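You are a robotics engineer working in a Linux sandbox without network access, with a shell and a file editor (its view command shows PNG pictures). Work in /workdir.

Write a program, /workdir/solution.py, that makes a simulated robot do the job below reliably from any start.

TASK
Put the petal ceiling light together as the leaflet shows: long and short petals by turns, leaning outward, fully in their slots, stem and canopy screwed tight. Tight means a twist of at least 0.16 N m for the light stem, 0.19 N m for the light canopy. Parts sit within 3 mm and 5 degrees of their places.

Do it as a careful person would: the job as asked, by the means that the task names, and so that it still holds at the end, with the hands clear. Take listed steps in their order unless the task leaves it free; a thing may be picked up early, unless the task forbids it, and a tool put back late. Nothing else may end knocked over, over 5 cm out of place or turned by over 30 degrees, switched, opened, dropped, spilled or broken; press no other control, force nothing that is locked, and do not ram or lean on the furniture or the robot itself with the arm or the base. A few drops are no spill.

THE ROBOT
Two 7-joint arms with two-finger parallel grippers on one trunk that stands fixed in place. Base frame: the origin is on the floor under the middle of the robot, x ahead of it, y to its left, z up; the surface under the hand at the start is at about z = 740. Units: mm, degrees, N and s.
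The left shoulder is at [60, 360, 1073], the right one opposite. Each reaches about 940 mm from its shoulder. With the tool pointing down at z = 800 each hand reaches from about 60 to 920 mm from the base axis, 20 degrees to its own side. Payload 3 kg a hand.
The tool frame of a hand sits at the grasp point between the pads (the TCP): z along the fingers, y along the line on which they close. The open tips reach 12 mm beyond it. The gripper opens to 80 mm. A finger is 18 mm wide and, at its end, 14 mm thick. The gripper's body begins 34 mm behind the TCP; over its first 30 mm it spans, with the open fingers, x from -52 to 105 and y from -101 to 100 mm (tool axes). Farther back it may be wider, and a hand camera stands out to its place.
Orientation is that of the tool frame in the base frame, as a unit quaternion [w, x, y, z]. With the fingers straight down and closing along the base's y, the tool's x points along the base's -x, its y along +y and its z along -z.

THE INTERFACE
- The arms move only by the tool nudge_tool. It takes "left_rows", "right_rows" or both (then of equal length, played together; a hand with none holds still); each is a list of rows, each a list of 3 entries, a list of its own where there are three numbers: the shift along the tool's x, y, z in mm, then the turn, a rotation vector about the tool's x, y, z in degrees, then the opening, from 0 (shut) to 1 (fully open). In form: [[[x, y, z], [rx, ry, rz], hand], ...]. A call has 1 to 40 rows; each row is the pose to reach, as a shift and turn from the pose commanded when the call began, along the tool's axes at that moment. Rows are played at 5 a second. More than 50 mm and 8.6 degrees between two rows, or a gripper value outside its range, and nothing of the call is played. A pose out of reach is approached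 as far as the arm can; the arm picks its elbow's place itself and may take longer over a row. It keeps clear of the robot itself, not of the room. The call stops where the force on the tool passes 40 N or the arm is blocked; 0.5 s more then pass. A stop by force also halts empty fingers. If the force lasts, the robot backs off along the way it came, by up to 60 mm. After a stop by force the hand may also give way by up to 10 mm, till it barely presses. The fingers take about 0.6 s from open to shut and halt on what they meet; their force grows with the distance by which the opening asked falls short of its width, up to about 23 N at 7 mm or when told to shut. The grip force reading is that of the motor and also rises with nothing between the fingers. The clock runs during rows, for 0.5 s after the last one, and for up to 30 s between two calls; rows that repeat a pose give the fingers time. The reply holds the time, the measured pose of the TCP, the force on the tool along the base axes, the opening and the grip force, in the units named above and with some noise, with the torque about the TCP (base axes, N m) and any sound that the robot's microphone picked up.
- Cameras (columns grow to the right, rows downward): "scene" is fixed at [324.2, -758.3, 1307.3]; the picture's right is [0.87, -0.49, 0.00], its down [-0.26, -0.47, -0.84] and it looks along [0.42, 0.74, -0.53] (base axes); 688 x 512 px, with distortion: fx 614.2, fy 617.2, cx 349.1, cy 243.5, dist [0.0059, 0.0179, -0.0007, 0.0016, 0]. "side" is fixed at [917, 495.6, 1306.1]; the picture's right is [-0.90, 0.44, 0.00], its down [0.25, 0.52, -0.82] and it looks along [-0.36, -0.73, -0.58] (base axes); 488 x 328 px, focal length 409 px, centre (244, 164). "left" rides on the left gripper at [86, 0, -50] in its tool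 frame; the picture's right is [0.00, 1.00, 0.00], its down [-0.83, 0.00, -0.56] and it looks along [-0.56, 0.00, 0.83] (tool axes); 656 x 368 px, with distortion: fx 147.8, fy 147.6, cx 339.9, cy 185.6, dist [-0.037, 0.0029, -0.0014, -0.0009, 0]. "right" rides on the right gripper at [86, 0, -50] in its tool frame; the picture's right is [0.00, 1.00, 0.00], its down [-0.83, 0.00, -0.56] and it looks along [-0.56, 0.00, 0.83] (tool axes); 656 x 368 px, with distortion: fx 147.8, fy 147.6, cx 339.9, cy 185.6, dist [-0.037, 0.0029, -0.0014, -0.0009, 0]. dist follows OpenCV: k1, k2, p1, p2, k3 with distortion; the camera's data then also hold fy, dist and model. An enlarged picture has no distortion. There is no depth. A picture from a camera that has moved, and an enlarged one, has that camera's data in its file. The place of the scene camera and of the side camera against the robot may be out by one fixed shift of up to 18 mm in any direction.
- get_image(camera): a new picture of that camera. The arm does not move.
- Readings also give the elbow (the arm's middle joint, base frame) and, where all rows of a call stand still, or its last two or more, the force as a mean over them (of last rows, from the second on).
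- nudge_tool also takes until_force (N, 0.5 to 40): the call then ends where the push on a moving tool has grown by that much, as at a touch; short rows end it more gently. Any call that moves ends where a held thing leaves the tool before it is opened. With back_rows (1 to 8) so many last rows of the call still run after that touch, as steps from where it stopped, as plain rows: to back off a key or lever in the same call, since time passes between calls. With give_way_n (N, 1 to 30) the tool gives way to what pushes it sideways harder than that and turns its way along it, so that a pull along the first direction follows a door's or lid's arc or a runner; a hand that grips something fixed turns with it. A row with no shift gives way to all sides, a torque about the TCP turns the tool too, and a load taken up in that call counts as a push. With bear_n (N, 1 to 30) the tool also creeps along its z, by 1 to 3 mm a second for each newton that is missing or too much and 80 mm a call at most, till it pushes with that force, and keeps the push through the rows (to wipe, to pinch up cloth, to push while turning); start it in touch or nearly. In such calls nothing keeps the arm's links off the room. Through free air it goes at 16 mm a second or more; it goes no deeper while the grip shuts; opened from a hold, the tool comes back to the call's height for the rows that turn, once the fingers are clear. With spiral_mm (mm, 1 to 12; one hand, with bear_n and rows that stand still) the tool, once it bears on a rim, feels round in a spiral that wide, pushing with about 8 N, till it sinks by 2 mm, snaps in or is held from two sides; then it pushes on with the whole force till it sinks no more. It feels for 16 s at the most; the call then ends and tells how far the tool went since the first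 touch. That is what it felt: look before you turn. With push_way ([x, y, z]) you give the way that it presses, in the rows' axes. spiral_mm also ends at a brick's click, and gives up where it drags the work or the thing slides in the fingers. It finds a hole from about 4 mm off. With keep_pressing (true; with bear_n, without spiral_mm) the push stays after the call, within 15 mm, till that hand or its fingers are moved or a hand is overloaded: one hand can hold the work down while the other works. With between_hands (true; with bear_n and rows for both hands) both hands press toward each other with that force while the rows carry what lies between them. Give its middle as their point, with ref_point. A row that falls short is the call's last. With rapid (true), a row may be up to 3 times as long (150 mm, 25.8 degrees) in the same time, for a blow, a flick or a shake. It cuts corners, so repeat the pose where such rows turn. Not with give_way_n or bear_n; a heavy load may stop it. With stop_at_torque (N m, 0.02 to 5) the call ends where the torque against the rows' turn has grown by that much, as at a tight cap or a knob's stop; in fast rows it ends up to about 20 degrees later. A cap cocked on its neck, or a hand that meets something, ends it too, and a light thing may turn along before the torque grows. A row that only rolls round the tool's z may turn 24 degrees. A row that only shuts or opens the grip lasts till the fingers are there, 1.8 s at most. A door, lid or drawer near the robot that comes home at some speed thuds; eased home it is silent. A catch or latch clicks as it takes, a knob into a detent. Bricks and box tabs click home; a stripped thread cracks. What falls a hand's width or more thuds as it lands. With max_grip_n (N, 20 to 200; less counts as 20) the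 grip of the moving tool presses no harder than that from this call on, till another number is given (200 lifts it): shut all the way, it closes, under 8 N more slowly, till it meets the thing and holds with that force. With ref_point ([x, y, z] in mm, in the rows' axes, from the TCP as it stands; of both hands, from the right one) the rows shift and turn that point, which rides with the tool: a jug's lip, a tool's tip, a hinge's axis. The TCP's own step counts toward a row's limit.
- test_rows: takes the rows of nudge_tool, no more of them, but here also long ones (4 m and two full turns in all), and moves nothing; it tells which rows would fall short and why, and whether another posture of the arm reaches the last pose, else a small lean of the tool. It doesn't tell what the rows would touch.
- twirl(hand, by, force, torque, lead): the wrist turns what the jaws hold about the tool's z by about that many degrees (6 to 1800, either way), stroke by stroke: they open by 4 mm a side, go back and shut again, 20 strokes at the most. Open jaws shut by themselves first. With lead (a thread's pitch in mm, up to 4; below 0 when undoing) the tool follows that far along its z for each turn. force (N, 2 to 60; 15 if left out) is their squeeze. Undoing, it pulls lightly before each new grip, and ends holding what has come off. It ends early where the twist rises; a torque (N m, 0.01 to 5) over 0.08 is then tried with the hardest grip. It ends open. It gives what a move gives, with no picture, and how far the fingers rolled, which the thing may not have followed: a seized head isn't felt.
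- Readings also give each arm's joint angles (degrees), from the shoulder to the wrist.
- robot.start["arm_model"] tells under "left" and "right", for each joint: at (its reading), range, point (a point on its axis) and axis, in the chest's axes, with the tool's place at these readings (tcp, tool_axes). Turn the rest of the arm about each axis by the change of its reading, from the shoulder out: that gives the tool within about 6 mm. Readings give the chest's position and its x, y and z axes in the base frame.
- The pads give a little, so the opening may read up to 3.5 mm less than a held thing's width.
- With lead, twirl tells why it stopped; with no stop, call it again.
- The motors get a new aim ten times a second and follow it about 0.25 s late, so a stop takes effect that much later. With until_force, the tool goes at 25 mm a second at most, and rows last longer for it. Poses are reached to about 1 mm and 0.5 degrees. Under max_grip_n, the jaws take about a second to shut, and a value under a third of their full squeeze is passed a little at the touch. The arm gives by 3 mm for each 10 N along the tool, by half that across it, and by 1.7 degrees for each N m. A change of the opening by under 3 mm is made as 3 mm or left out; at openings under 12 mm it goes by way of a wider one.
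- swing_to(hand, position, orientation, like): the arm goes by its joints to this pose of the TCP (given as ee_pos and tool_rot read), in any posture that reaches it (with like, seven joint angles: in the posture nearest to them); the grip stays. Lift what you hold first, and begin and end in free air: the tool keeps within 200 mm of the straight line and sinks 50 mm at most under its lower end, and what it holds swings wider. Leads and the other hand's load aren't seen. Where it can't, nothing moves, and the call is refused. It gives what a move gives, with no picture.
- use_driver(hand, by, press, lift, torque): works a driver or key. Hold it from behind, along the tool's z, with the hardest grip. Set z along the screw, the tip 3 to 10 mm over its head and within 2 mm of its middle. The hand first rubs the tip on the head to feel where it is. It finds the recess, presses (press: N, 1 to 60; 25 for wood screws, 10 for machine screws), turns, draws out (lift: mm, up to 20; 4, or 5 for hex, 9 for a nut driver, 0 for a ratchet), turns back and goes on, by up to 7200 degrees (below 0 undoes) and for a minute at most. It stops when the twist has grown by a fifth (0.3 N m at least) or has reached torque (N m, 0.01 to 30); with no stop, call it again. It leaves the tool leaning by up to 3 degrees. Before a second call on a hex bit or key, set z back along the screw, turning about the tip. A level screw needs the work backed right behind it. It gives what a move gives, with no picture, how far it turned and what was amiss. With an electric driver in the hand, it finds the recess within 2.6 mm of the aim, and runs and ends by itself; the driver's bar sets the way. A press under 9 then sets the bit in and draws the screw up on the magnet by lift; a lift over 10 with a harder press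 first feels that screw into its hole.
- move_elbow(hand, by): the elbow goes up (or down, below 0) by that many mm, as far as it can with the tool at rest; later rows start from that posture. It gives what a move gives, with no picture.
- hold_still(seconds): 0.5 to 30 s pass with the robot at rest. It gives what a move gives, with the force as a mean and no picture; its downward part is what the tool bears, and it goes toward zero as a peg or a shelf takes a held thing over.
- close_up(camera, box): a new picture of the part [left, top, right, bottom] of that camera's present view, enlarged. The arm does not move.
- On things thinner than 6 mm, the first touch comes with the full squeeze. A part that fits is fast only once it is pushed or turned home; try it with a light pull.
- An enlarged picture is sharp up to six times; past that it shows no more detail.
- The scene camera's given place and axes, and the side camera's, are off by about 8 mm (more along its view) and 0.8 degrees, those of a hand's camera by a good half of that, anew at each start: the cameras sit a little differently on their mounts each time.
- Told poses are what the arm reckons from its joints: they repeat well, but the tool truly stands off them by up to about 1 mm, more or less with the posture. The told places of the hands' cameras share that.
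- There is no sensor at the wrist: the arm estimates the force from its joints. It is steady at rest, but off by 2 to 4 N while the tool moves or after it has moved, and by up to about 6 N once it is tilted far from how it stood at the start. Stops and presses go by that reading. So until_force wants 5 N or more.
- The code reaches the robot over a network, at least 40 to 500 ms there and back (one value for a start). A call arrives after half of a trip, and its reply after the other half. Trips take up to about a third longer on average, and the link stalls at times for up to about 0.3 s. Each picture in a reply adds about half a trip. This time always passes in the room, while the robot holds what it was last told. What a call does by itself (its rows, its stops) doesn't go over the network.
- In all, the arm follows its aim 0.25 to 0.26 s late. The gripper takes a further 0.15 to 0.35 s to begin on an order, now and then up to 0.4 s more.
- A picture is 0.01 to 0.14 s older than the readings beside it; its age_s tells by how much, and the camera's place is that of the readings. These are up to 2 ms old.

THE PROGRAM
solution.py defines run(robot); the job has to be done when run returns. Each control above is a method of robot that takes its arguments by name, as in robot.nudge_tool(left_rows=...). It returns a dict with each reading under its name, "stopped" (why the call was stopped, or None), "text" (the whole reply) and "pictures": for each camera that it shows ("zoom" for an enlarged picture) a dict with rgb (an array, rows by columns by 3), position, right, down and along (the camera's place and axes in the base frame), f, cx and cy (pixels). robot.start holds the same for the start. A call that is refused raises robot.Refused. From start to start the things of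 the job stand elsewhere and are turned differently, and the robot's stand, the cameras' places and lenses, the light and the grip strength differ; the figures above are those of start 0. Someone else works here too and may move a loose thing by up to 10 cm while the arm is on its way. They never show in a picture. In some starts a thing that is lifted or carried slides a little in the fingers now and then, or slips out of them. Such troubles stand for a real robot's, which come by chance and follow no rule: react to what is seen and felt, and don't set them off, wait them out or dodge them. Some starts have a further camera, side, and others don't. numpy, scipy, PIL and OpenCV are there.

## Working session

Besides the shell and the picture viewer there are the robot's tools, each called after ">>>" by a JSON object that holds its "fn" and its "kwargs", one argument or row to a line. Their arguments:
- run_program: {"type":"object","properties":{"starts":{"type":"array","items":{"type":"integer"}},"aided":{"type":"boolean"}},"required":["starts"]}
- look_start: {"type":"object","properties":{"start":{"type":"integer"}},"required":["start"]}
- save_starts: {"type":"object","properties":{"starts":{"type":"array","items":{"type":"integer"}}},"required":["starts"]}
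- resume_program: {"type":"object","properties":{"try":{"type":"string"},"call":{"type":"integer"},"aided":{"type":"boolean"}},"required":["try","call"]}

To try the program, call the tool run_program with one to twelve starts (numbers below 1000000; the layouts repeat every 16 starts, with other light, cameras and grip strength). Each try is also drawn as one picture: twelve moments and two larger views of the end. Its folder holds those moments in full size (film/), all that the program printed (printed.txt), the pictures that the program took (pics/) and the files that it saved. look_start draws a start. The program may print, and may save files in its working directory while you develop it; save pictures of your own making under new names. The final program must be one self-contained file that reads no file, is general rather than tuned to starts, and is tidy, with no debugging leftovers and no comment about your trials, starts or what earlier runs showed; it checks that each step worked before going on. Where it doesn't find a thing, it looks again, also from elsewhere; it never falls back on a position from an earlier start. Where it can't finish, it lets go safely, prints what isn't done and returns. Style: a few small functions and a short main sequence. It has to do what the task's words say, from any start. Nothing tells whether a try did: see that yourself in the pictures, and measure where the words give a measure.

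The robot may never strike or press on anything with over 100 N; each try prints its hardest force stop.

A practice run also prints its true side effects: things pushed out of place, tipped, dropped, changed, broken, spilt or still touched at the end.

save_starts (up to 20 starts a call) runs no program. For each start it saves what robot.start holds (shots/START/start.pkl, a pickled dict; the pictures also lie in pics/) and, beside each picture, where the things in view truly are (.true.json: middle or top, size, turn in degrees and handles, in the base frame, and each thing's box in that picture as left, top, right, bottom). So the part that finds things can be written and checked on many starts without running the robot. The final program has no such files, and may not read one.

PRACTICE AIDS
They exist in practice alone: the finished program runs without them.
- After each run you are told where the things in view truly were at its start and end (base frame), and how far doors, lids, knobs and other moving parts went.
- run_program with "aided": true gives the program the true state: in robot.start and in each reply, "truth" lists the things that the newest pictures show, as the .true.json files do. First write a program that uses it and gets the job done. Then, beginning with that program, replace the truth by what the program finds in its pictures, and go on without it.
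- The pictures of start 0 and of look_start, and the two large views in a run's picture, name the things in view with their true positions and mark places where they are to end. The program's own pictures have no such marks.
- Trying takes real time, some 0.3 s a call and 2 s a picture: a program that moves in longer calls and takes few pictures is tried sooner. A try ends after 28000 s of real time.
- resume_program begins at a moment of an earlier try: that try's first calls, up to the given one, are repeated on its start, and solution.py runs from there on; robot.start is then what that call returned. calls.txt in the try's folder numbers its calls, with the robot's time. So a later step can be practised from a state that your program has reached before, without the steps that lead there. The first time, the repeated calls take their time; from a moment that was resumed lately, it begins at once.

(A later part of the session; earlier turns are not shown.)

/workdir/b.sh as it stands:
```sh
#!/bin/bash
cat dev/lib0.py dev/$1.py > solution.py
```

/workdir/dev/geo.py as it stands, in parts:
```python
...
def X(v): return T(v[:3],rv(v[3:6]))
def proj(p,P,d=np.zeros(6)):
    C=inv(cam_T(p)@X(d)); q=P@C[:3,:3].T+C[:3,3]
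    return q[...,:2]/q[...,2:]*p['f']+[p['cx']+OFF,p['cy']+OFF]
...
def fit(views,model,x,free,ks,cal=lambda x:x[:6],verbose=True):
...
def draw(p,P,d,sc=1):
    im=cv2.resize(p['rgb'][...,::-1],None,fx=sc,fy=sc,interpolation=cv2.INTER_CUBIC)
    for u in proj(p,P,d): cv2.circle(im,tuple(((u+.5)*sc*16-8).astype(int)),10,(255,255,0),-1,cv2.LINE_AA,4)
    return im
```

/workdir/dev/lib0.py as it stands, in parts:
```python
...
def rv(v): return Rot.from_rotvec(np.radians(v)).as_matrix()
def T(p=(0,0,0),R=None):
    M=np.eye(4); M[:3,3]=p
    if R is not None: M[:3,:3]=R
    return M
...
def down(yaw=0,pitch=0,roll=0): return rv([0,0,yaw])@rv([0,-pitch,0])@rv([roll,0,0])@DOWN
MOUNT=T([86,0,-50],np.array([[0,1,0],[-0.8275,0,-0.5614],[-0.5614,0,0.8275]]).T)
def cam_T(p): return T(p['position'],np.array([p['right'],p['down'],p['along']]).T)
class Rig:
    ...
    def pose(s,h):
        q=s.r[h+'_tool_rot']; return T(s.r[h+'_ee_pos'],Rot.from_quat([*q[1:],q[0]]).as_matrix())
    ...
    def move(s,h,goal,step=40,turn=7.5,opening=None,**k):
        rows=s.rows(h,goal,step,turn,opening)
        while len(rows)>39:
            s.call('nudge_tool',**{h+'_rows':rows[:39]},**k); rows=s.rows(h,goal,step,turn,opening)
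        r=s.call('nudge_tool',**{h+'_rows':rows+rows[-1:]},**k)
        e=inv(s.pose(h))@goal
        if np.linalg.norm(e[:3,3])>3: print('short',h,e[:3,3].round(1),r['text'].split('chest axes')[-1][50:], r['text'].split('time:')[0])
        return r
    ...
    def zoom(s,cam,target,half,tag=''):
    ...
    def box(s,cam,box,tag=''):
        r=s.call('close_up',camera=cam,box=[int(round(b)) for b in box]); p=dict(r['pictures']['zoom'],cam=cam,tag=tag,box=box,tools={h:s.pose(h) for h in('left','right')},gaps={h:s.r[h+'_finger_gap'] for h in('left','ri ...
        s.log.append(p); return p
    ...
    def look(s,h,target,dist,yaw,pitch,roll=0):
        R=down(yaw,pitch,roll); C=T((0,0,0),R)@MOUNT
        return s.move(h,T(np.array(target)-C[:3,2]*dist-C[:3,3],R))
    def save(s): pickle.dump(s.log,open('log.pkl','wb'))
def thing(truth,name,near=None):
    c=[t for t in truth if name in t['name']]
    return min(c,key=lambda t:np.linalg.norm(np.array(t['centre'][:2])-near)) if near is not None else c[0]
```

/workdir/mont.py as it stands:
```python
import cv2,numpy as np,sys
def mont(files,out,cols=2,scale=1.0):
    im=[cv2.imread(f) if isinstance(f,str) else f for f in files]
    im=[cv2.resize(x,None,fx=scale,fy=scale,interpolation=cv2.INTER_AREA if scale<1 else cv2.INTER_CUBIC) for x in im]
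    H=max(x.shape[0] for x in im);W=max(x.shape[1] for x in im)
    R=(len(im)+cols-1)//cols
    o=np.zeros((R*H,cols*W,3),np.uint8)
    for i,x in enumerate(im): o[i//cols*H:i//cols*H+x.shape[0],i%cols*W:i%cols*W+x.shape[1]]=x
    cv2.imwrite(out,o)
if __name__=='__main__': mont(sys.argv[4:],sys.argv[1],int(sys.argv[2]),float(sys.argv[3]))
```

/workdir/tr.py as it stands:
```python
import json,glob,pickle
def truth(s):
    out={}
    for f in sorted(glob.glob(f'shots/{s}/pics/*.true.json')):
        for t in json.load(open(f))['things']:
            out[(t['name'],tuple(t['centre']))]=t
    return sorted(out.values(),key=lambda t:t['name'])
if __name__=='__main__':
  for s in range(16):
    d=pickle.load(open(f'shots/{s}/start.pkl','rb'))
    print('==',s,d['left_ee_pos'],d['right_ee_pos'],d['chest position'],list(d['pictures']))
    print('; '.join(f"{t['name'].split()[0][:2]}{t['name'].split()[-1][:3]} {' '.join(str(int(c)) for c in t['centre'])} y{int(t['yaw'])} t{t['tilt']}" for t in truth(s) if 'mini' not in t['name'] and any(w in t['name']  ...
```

View /workdir/v/a.png

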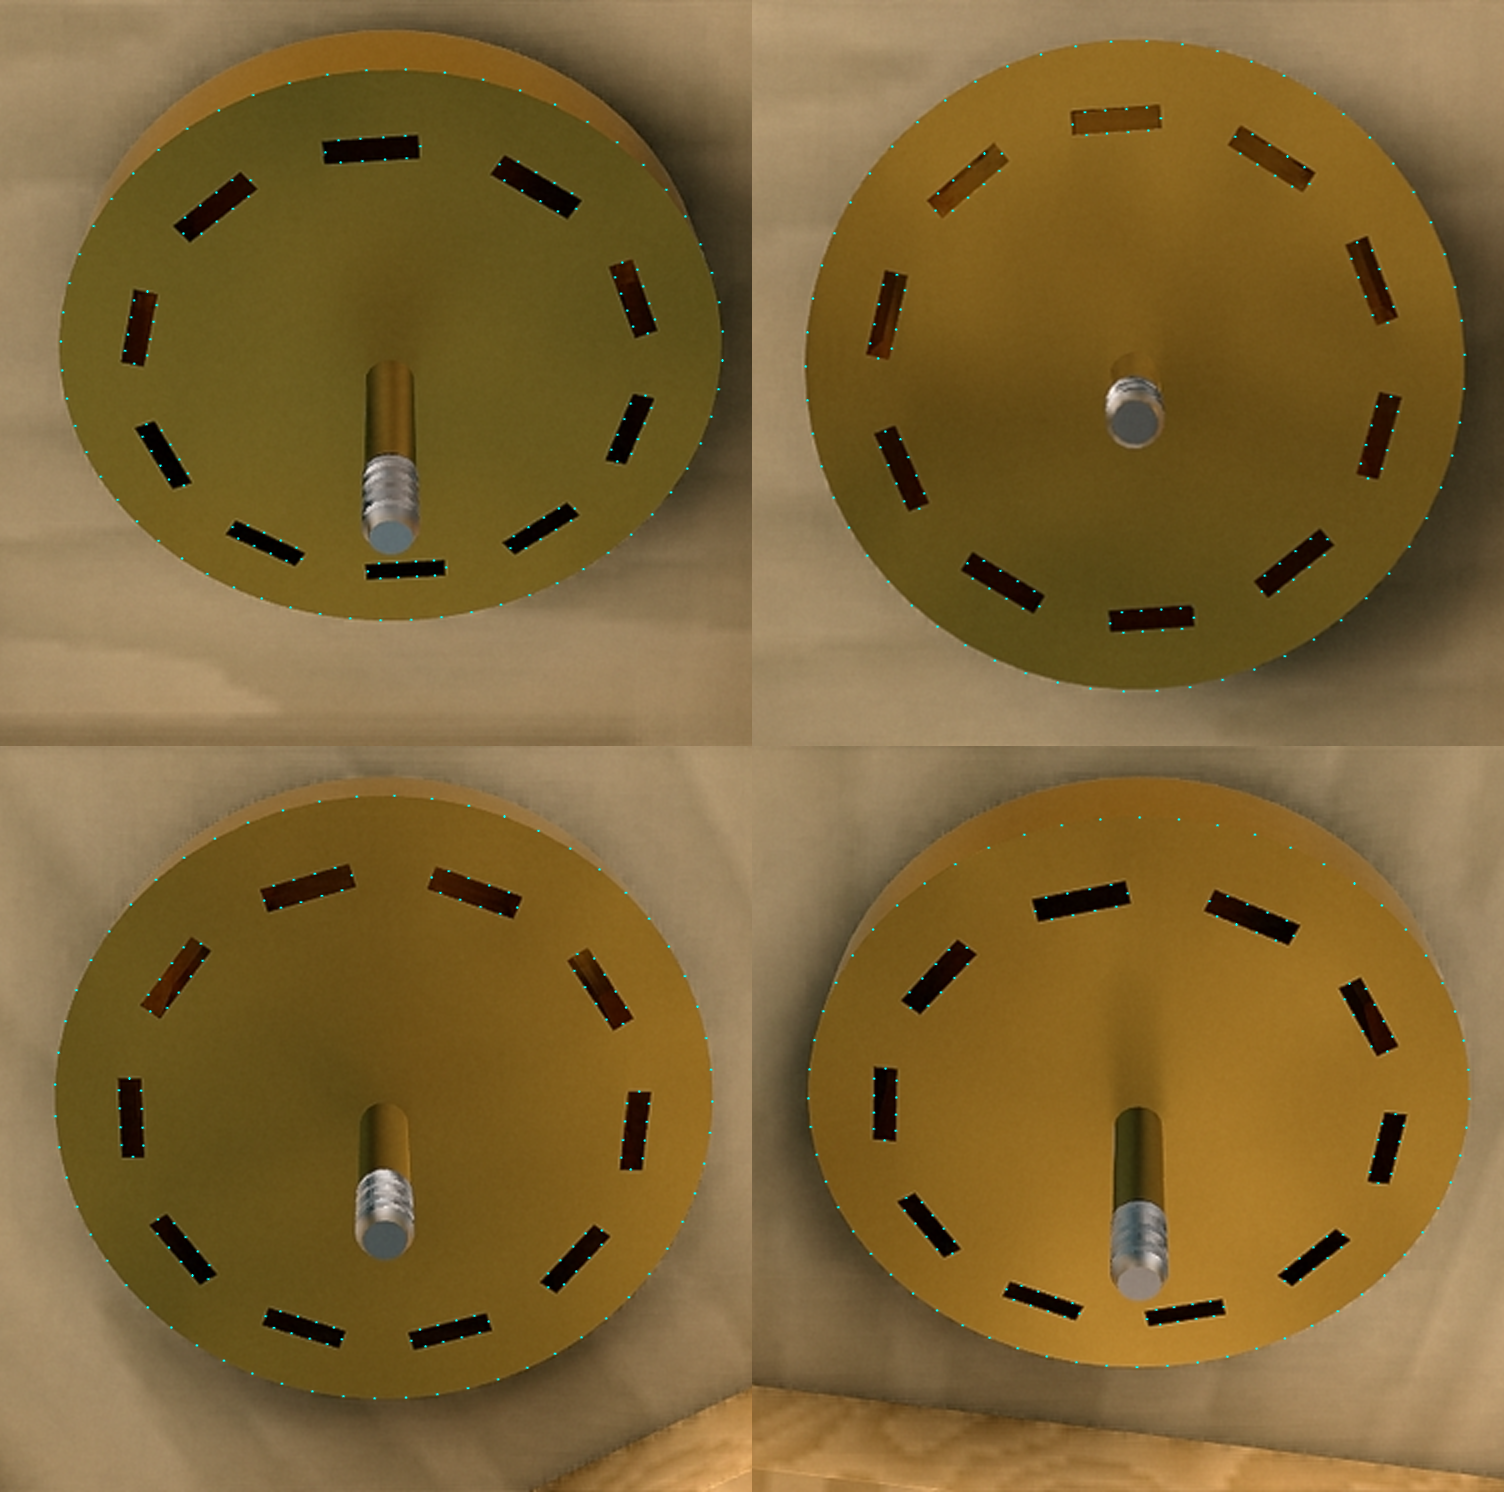

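```bash
cd /workdir; cat > dev/g2.py <<'E'
from geo import *
np.set_printoptions(precision=2,suppress=True,linewidth=150)
L=pickle.load(open('runs/003_start0/log.pkl','rb')); cal=np.load('dev/cal0.npy')[:6]
def loft(s):
    tw,tt,tl,cx,cy,cz,bt=s[:7]; S=s[7:].reshape(-1,3)
    sec=[(0,-tl,tw-2*cy,tt-2*cx,0),(0,-tl+cz,tw,tt,0),(0,0,tw,tt,0)]
    pts=np.vstack([[0,0],S[:,:2]]); d=np.diff(pts,axis=0); a=np.arctan2(d[:,0],d[:,1]); a=np.r_[(a[:-1]+a[1:])/2,a[-1]]
    sec+=[(x,z,w,bt,b) for (x,z,w),b in zip(S,a)]
    return np.array([[[x+u*t/2*np.cos(b),v*w/2,z-u*t/2*np.sin(b)] for u,v in((1,-1),(1,1),(-1,1),(-1,-1))] for x,z,w,t,b in sec])
def topo(n):
    F=[[4*i+j,4*i+(j+1)%4,4*i+4+(j+1)%4,4*i+4+j] for i in range(n-1) for j in range(4)]+[[3,2,1,0],[4*n-4+j for j in range(4)]]
    E={}
    for k,f in enumerate(F):
        for j in range(4): E.setdefault(tuple(sorted((f[j],f[(j+1)%4]))),[]).append(k)
    return np.array(F),np.array(list(E)),np.array(list(E.values()))
def petal(x,p,sel):
    M=X(x[:6]); V=loft(x[6:]); F,E,EF=topo(len(V)); V=V.reshape(-1,3)@M[:3,:3].T+M[:3,3]
    if sel is None:
        N=np.cross(V[F[:,2]]-V[F[:,0]],V[F[:,3]]-V[F[:,1]]); fr=((V[F].mean(1)-p['position'])*N).sum(1)<0
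        e=E[fr[EF[:,0]]!=fr[EF[:,1]]]; out=[]
        m=np.zeros(np.array(p['rgb'].shape[:2])*4,np.uint8); uv=proj(p,V,cal)
        for f in F: cv2.fillConvexPoly(m,((uv[f]+.5)*4*16).astype(np.int32),1,shift=4)
        m=cv2.erode(m,np.ones((5,5)))
        for a,b in e:
            n=int(np.linalg.norm(uv[a]-uv[b])/3)+1
            for t in (np.arange(n)+.5)/n:
                u=((uv[a]*(1-t)+uv[b]*t+.5)*4).astype(int)
                if 0<=u[1]<m.shape[0] and 0<=u[0]<m.shape[1] and not m[u[1],u[0]]: out.append((a,b,t))
        return np.array(out)
    a,b,t=sel[:,0].astype(int),sel[:,1].astype(int),sel[:,2:]
    P=V[a]*(1-t)+V[b]*t; return P,P+(V[b]-V[a])*.05
def mask(p):
    f=np.log(cv2.GaussianBlur(p['rgb'].astype(np.float32),(0,0),1)+6); return (f[...,0]-f[...,2]>1.0)
def init(V,x):
    from scipy.optimize import minimize
    ms=[cv2.resize(mask(p).astype(np.uint8),None,fx=.5,fy=.5,interpolation=cv2.INTER_NEAREST) for p in V]
    def cost(y):
        z=x.copy(); z[:6]+=y; M=X(z[:6]); W=loft(z[6:]); F,_,_=topo(len(W)); W=W.reshape(-1,3)@M[:3,:3].T+M[:3,3]; c=0
        for p,m0 in zip(V,ms):
            m=np.zeros_like(m0); uv=proj(p,W,cal)
            for f in F: cv2.fillConvexPoly(m,(uv[f]*8).astype(np.int32),1,shift=4)
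            c+=(m!=m0).sum()
        return c
    r=minimize(cost,np.zeros(6),method='Nelder-Mead',options=dict(initial_simplex=np.vstack([np.zeros(6),np.eye(6)*6]),maxfev=500)); x[:6]+=r.x; return x
if __name__=='__main__':
  for name,V,c,yaw,s in(('long',L[9:14],[551,-275,746],-162,[4,4,18,22,23,27,39,44,39,54,70,48,64,96,42,69,122,9]),('short',L[14:19],[503,-10,746],-78,[4,4,18,16,17,24,29,32,33,40,51,39,47,70,34,50,88,8])):
    R=rv([0,0,yaw])@rv([0,120,0])@rv([0,0,180])
    best=None
    for R in(rv([0,0,yaw])@rv([0,-120,0]),):
        o=np.array(c)-R@[s[-3]/2,0,(s[-2]-16)/2]
        x=np.r_[o,np.degrees(Rot.from_matrix(R).as_rotvec()),13,3,16,.7,.7,1.5,1.6,s]
        x=init(V,x)
    x=fit(V,petal,x,list(range(6)),[14,10],cal=lambda x:cal)
    x=fit(V,petal,x,[i for i in range(len(x)) if i not in(7,9,10,11,12)],[12,8,6,4],cal=lambda x:cal)
    x=fit(V,petal,x,[i for i in range(len(x))],[3,2,2],cal=lambda x:cal)
    print(x[:6],x[6:13]);print(x[13:].reshape(-1,3)); W=loft(x[6:]).reshape(-1,3); print(W.max(0)-W.min(0), X(x[:6])@[*(W.max(0)+W.min(0))/2,1], np.degrees(np.arccos(X(x[:6])[2,2])))
    np.save(f'dev/{name}.npy',x)
    mont([draw(p,petal(x,p,petal(x,p,None))[0],cal,2)[:,300:-300] for p in V[1:]],f'v/{name}.png',2)
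E
python3 dev/g2.py; python3 mont.py v/a.png 2 0.7 v/long.png v/short.png
```

```text
14 878 3.597
10 737 2.212
12 777 0.984
8 796 0.74
6 842 0.695
4 857 0.631
3 857 0.536
2 837 0.357
2 818 0.317
[ 479.99 -298.42  733.85 -126.05  -20.81 -109.65] [12.65 -0.25 27.82  0.7   0.7  -1.29  1.01]
[[ 48.26  45.08 -18.64]
 [-51.41   9.93 -59.42]
 [ 25.68  24.07  49.28]
 [ 35.9   61.92  43.46]
 [ 32.78  94.14  32.6 ]
 [ 24.2  130.81  13.76]]
[100.59  59.42 160.03] [ 527.65 -282.71  725.15    1.  ] 98.03687830475891
14 882 5.307
10 786 3.747
12 786 1.024
8 996 0.542
6 1070 0.521
4 1089 0.388
3 1112 0.324
2 1108 0.256
2 1119 0.231
[513.08 -66.24 740.74 -51.97 -64.16 -65.72] [  1.59   1.67 -11.34  -0.02  -1.59   3.51   1.  ]
[[ -0.68   0.58   6.93]
 [  3.11  15.71  34.28]
 [  5.01  33.96  39.3 ]
 [  1.01  56.52  33.9 ]
 [-17.38  88.4   19.89]
 [-20.79  94.07  14.51]]
[26.72 39.3  94.33] [503.48 -19.49 743.64   1.  ] 77.06172874537798
```

View /workdir/v/a.png

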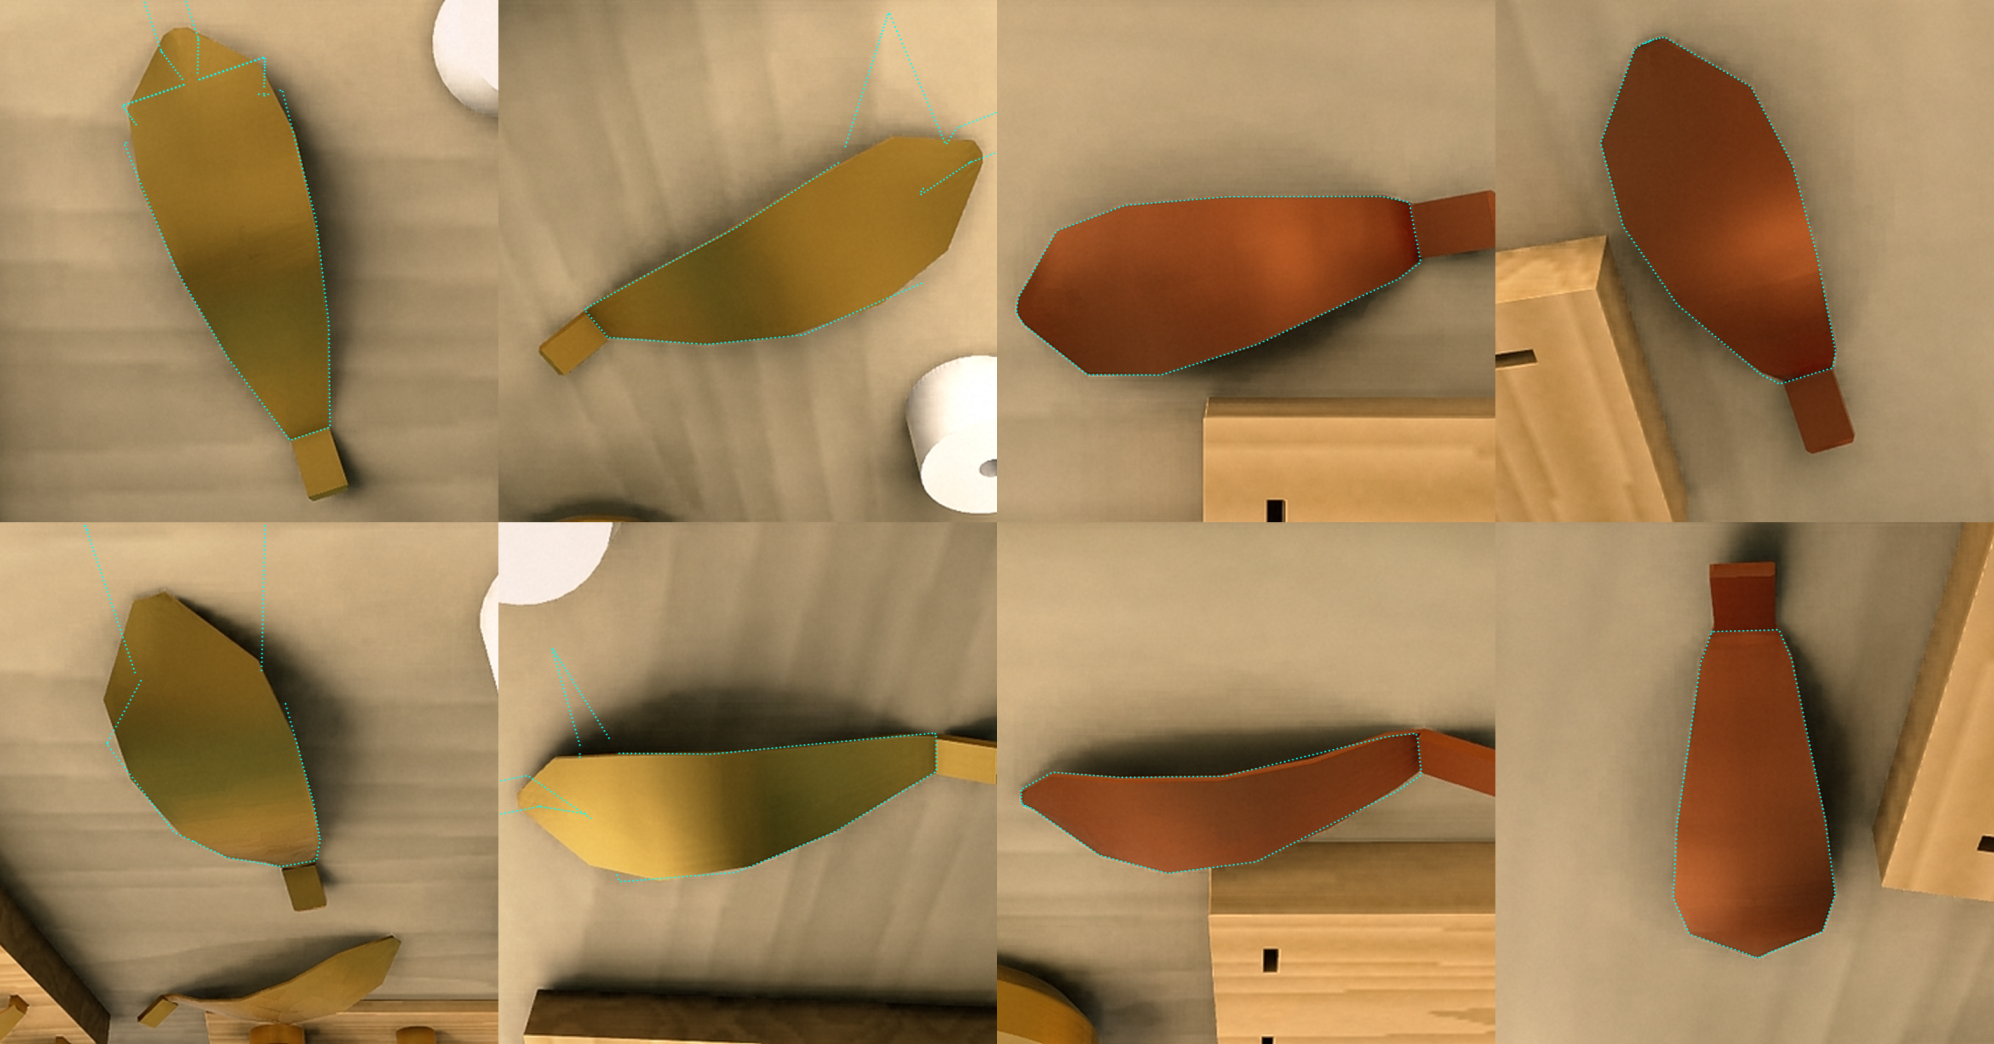

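```bash
cd /workdir; sed -i 's/for R in(rv(\[0,0,yaw\])@rv(\[0,-120,0\]),):/for R in(R,):/' dev/g2.py; python3 dev/g2.py; python3 mont.py v/a.png 2 0.7 v/long.png v/short.png
```

```text
14 1261 1.797
10 1274 1.75
12 1276 0.508
8 1273 0.246
6 1267 0.208
4 1270 0.187
3 1271 0.166
2 1282 0.156
2 1280 0.149
[ 606.43 -256.48  740.81   18.9  -118.07   11.21] [12.97  3.29 19.88  0.73  1.    1.49  1.02]
[[ -3.23  -1.2   12.49]
 [ 27.21  24.14  32.21]
 [ 46.79  44.95  41.91]
 [ 60.3   72.01  48.  ]
 [ 64.88  96.85  42.05]
 [ 65.78 119.04   7.53]]
[ 69.97  48.   138.94] [ 550.8  -274.8   743.92    1.  ] 119.23010285858597
14 1321 1.153
10 1331 1.1
12 1332 0.435
8 1322 0.266
6 1327 0.252
4 1327 0.24
3 1328 0.17
2 1324 0.161
2 1330 0.158
[493.57  28.85 740.53 101.4  -82.92  58.43] [12.93  3.24 20.26  0.88  1.13  1.31  1.08]
[[ 5.3   5.06 20.16]
 [19.66 15.83 26.3 ]
 [33.83 30.7  34.37]
 [43.82 49.94 39.25]
 [47.32 67.85 34.27]
 [48.23 83.92  5.8 ]]
[ 50.39  39.25 104.21] [501.46  -9.74 744.85   1.  ] 120.25328087339288
```

View /workdir/v/a.png

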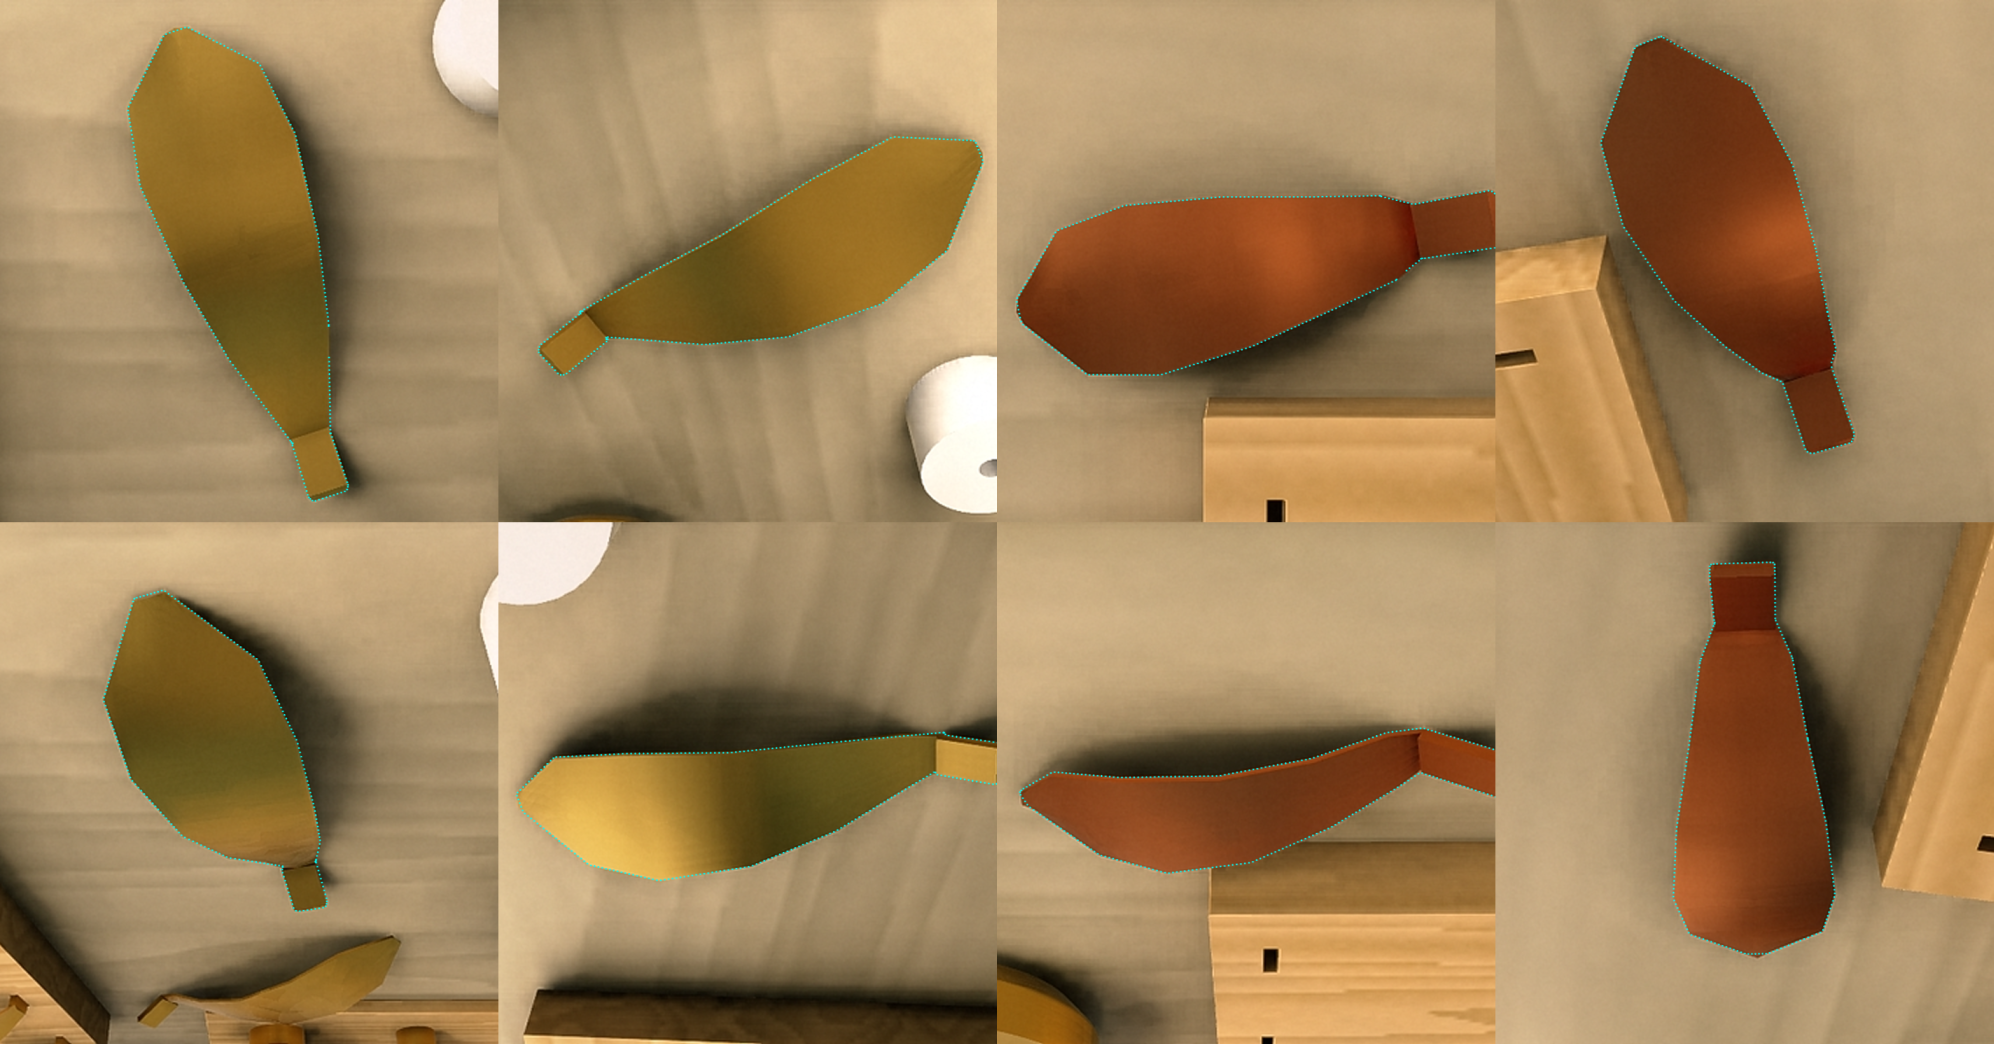

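```bash
cd /workdir; cat > dev/g3.py <<'E'
from g2 import *
x=np.load('dev/long.npy'); x[13:16]=[6,5.5,19]; V=L[9:14]
x=fit(V,petal,x,[i for i in range(len(x)) if i not in(7,9,10,11,12)],[3,2,2],cal=lambda x:cal,verbose=0)
x=fit(V,petal,x,[i for i in range(len(x))],[2,2,2],cal=lambda x:cal)
print(x[:6],x[6:13]);print(x[13:].reshape(-1,3)); W=loft(x[6:]).reshape(-1,3); print(W.max(0)-W.min(0), X(x[:6])@[*(W.max(0)+W.min(0))/2,1], np.degrees(np.arccos(X(x[:6])[2,2]))); np.save('dev/long.npy',x)
import json
def ray(p,u): return cam_T(p)[:3,:3]@[(u[0]-p['cx'])/p['f'],(u[1]-p['cy'])/p['f'],1]
def atz(p,u,z): d=ray(p,u); return np.array(p['position'])+d*(z-p['position'][2])/d[2]
for s,leafs in((0,[[(483,295),(585,94),(880,212),(700,472)],[(337,166),(404,18),(538,73),(447,253)]]),(4,[[(586-0,355),(790,314),(650,700),(434,585)]]),(12,[[(621,270),(820,157),(774,504),(559,519)]])):
    p=json.load(open(f'shots/{s}/pics/000_scene.json'))
    for q in leafs:
        q=np.array(q)*.8
        def res(x):
            a=rv([0,0,x[2]]); w,h,l=x[3:6]; up=a@[np.sin(np.radians(l)),0,np.cos(np.radians(l))]; c=np.array([x[0],x[1],742]); y=a[:,1]*w/2
            return (proj(p,np.array([c+y,c+y+up*h,c-y+up*h,c-y]))-q).ravel()
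        r=least_squares(res,[850,0,0,350,300,25],loss='soft_l1'); print(s,r.x,abs(r.fun).max())
p=L[19]
for u in[(103,46),(560,48),(532,145)]: print('board',atz(p,u,748))
p=json.load(open('shots/12/pics/000_scene.json'))
for u in[(315,390),(535,482),(514,541),(286,445),(440,168),(637,222),(624,261),(425,210)]: print('rack',atz(p,np.array(u)*.8,762))
for s in (6,7,14):
  for f in('scene','left','right'):
    for t in json.load(open(f'shots/{s}/pics/000_{f}.true.json'))['things']:
        if 'petal' not in t['name'] and 'light' not in t['name'] or 'block' in t['name']: print(s,f,t['name'],t['centre'],t['size'],t['yaw'])
E
python3 dev/g3.py
```

```text
2 1274 0.142
2 1274 0.144
2 1275 0.142
[ 605.85 -256.68  740.32   18.96 -118.6    11.16] [13.02  3.09 20.66  0.66  1.06  1.47  1.  ]
[[  6.57   6.76  19.06]
 [ 27.5   22.91  32.06]
 [ 47.32  43.75  41.94]
 [ 61.11  70.66  47.99]
 [ 65.91  95.46  42.05]
 [ 67.02 117.64   7.54]]
[ 69.07  47.99 138.32] [ 550.3  -274.97  744.88    1.  ] 119.76871955264805
0 [ 836.34 -192.24    0.77  410.11  302.07   31.49] 3.478376953725956
0 [845.77 341.71   0.99 407.81 296.53  30.79] 0.5447522159587432
4 [ 840.74 -230.44    6.94  379.4   348.53   32.26] 14.203524882062311
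12 [821.54  -8.94   0.8  392.28 326.74  26.62] 6.996534715171833
board [ 755.29 -296.82  748.  ]
board [756.06 -59.32 748.  ]
board [821.71 -56.84 748.  ]
rack [ 490.4  -152.01  762.  ]
rack [ 789.94 -165.3   762.  ]
rack [ 787.71 -240.18  762.  ]
rack [ 489.49 -231.49  762.  ]
rack [506.53 255.75 762.  ]
rack [815.57 262.78 762.  ]
rack [814.07 187.62 762.  ]
rack [515.04 170.84 762.  ]
6 scene brass petal block [573.0, -243.0, 751.0] [91.0, 300.0, 22.0] -75.0
6 scene copper petal block [611.0, 114.0, 751.0] [91.0, 300.0, 22.0] 93.0
6 left brass petal block [573.0, -243.0, 751.0] [91.0, 300.0, 22.0] -75.0
6 left copper petal block [611.0, 114.0, 751.0] [91.0, 300.0, 22.0] 93.0
6 right brass petal block [573.0, -243.0, 751.0] [91.0, 300.0, 22.0] -75.0
6 right copper petal block [611.0, 114.0, 751.0] [91.0, 300.0, 22.0] 93.0
7 scene brass petal block [685.0, -185.0, 751.0] [91.0, 300.0, 22.0] -90.0
7 scene miniature lamp [635.0, 375.0, 757.0] [23.0, 23.0, 35.0] -94.0
7 left brass petal block [685.0, -185.0, 751.0] [91.0, 300.0, 22.0] -90.0
7 left miniature lamp [635.0, 375.0, 757.0] [23.0, 23.0, 35.0] -94.0
7 right brass petal block [685.0, -185.0, 751.0] [91.0, 300.0, 22.0] -90.0
7 right miniature lamp [635.0, 375.0, 757.0] [23.0, 23.0, 35.0] -94.0
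14 scene copper petal block [692.0, 297.0, 751.0] [91.0, 300.0, 22.0] 81.0
14 scene brass petal block [735.0, -134.0, 751.0] [91.0, 300.0, 22.0] -90.0
14 left copper petal block [692.0, 297.0, 751.0] [91.0, 300.0, 22.0] 81.0
14 left brass petal block [735.0, -134.0, 751.0] [91.0, 300.0, 22.0] -90.0
14 right copper petal block [692.0, 297.0, 751.0] [91.0, 300.0, 22.0] 81.0
14 right brass petal block [735.0, -134.0, 751.0] [91.0, 300.0, 22.0] -90.0
```

```bash
cd /workdir
cat > dev/e2.py <<'E'
def run(robot):
    g=Rig(robot); tr={}
    def note():
        for t in g.truth: tr.setdefault((t['name'],tuple(t['centre'])),t)
    note()
    try:
        park={'left':T([350,480,1100],down()),'right':T([350,-560,1100],down())}
        g.move('left',park['left'])
        for h,ys in(('right',(-480,-300,-120)),('left',(360,200,40))):
            k=0
            for y in ys:
                row=[(330,1100,-20),(500,1100,-15),(650,1070,0)]
                for x,z,pitch in (row if k%2==0 else row[::-1]):
                    R=down(0,pitch); g.move(h,T(np.array([x,y,z])-R@MOUNT[:3,3],R)); c=170+(0 if pitch else -25)
                    g.box(h,[340-170,c-97,340+170,c+97],'survey'); note()
                k+=1
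            hub=np.array(thing(list(tr.values()),'hub')['centre'],float); hub[2]=765
            base=np.degrees(np.arctan2(hub[1]-(360 if h=='left' else -360),hub[0]-60))
            for yaw,pitch,d in[(0,15,290),(-70,0,290),(0,-10,270),(70,0,290)]:
                g.look(h,hub,d,base*.7+yaw,pitch); g.zoom(h,hub,62,'hub')
            g.move(h,T(g.pose(h)[:3,3]*[1,1,0]+[0,0,1060],down()))
            g.move(h,park[h])
        g.box('scene',[0,0,688,512],'scene'); note()
        g.log.append(list(tr.values()))
    finally: g.save()
E
./b.sh e2
```

```text
(no output)
```

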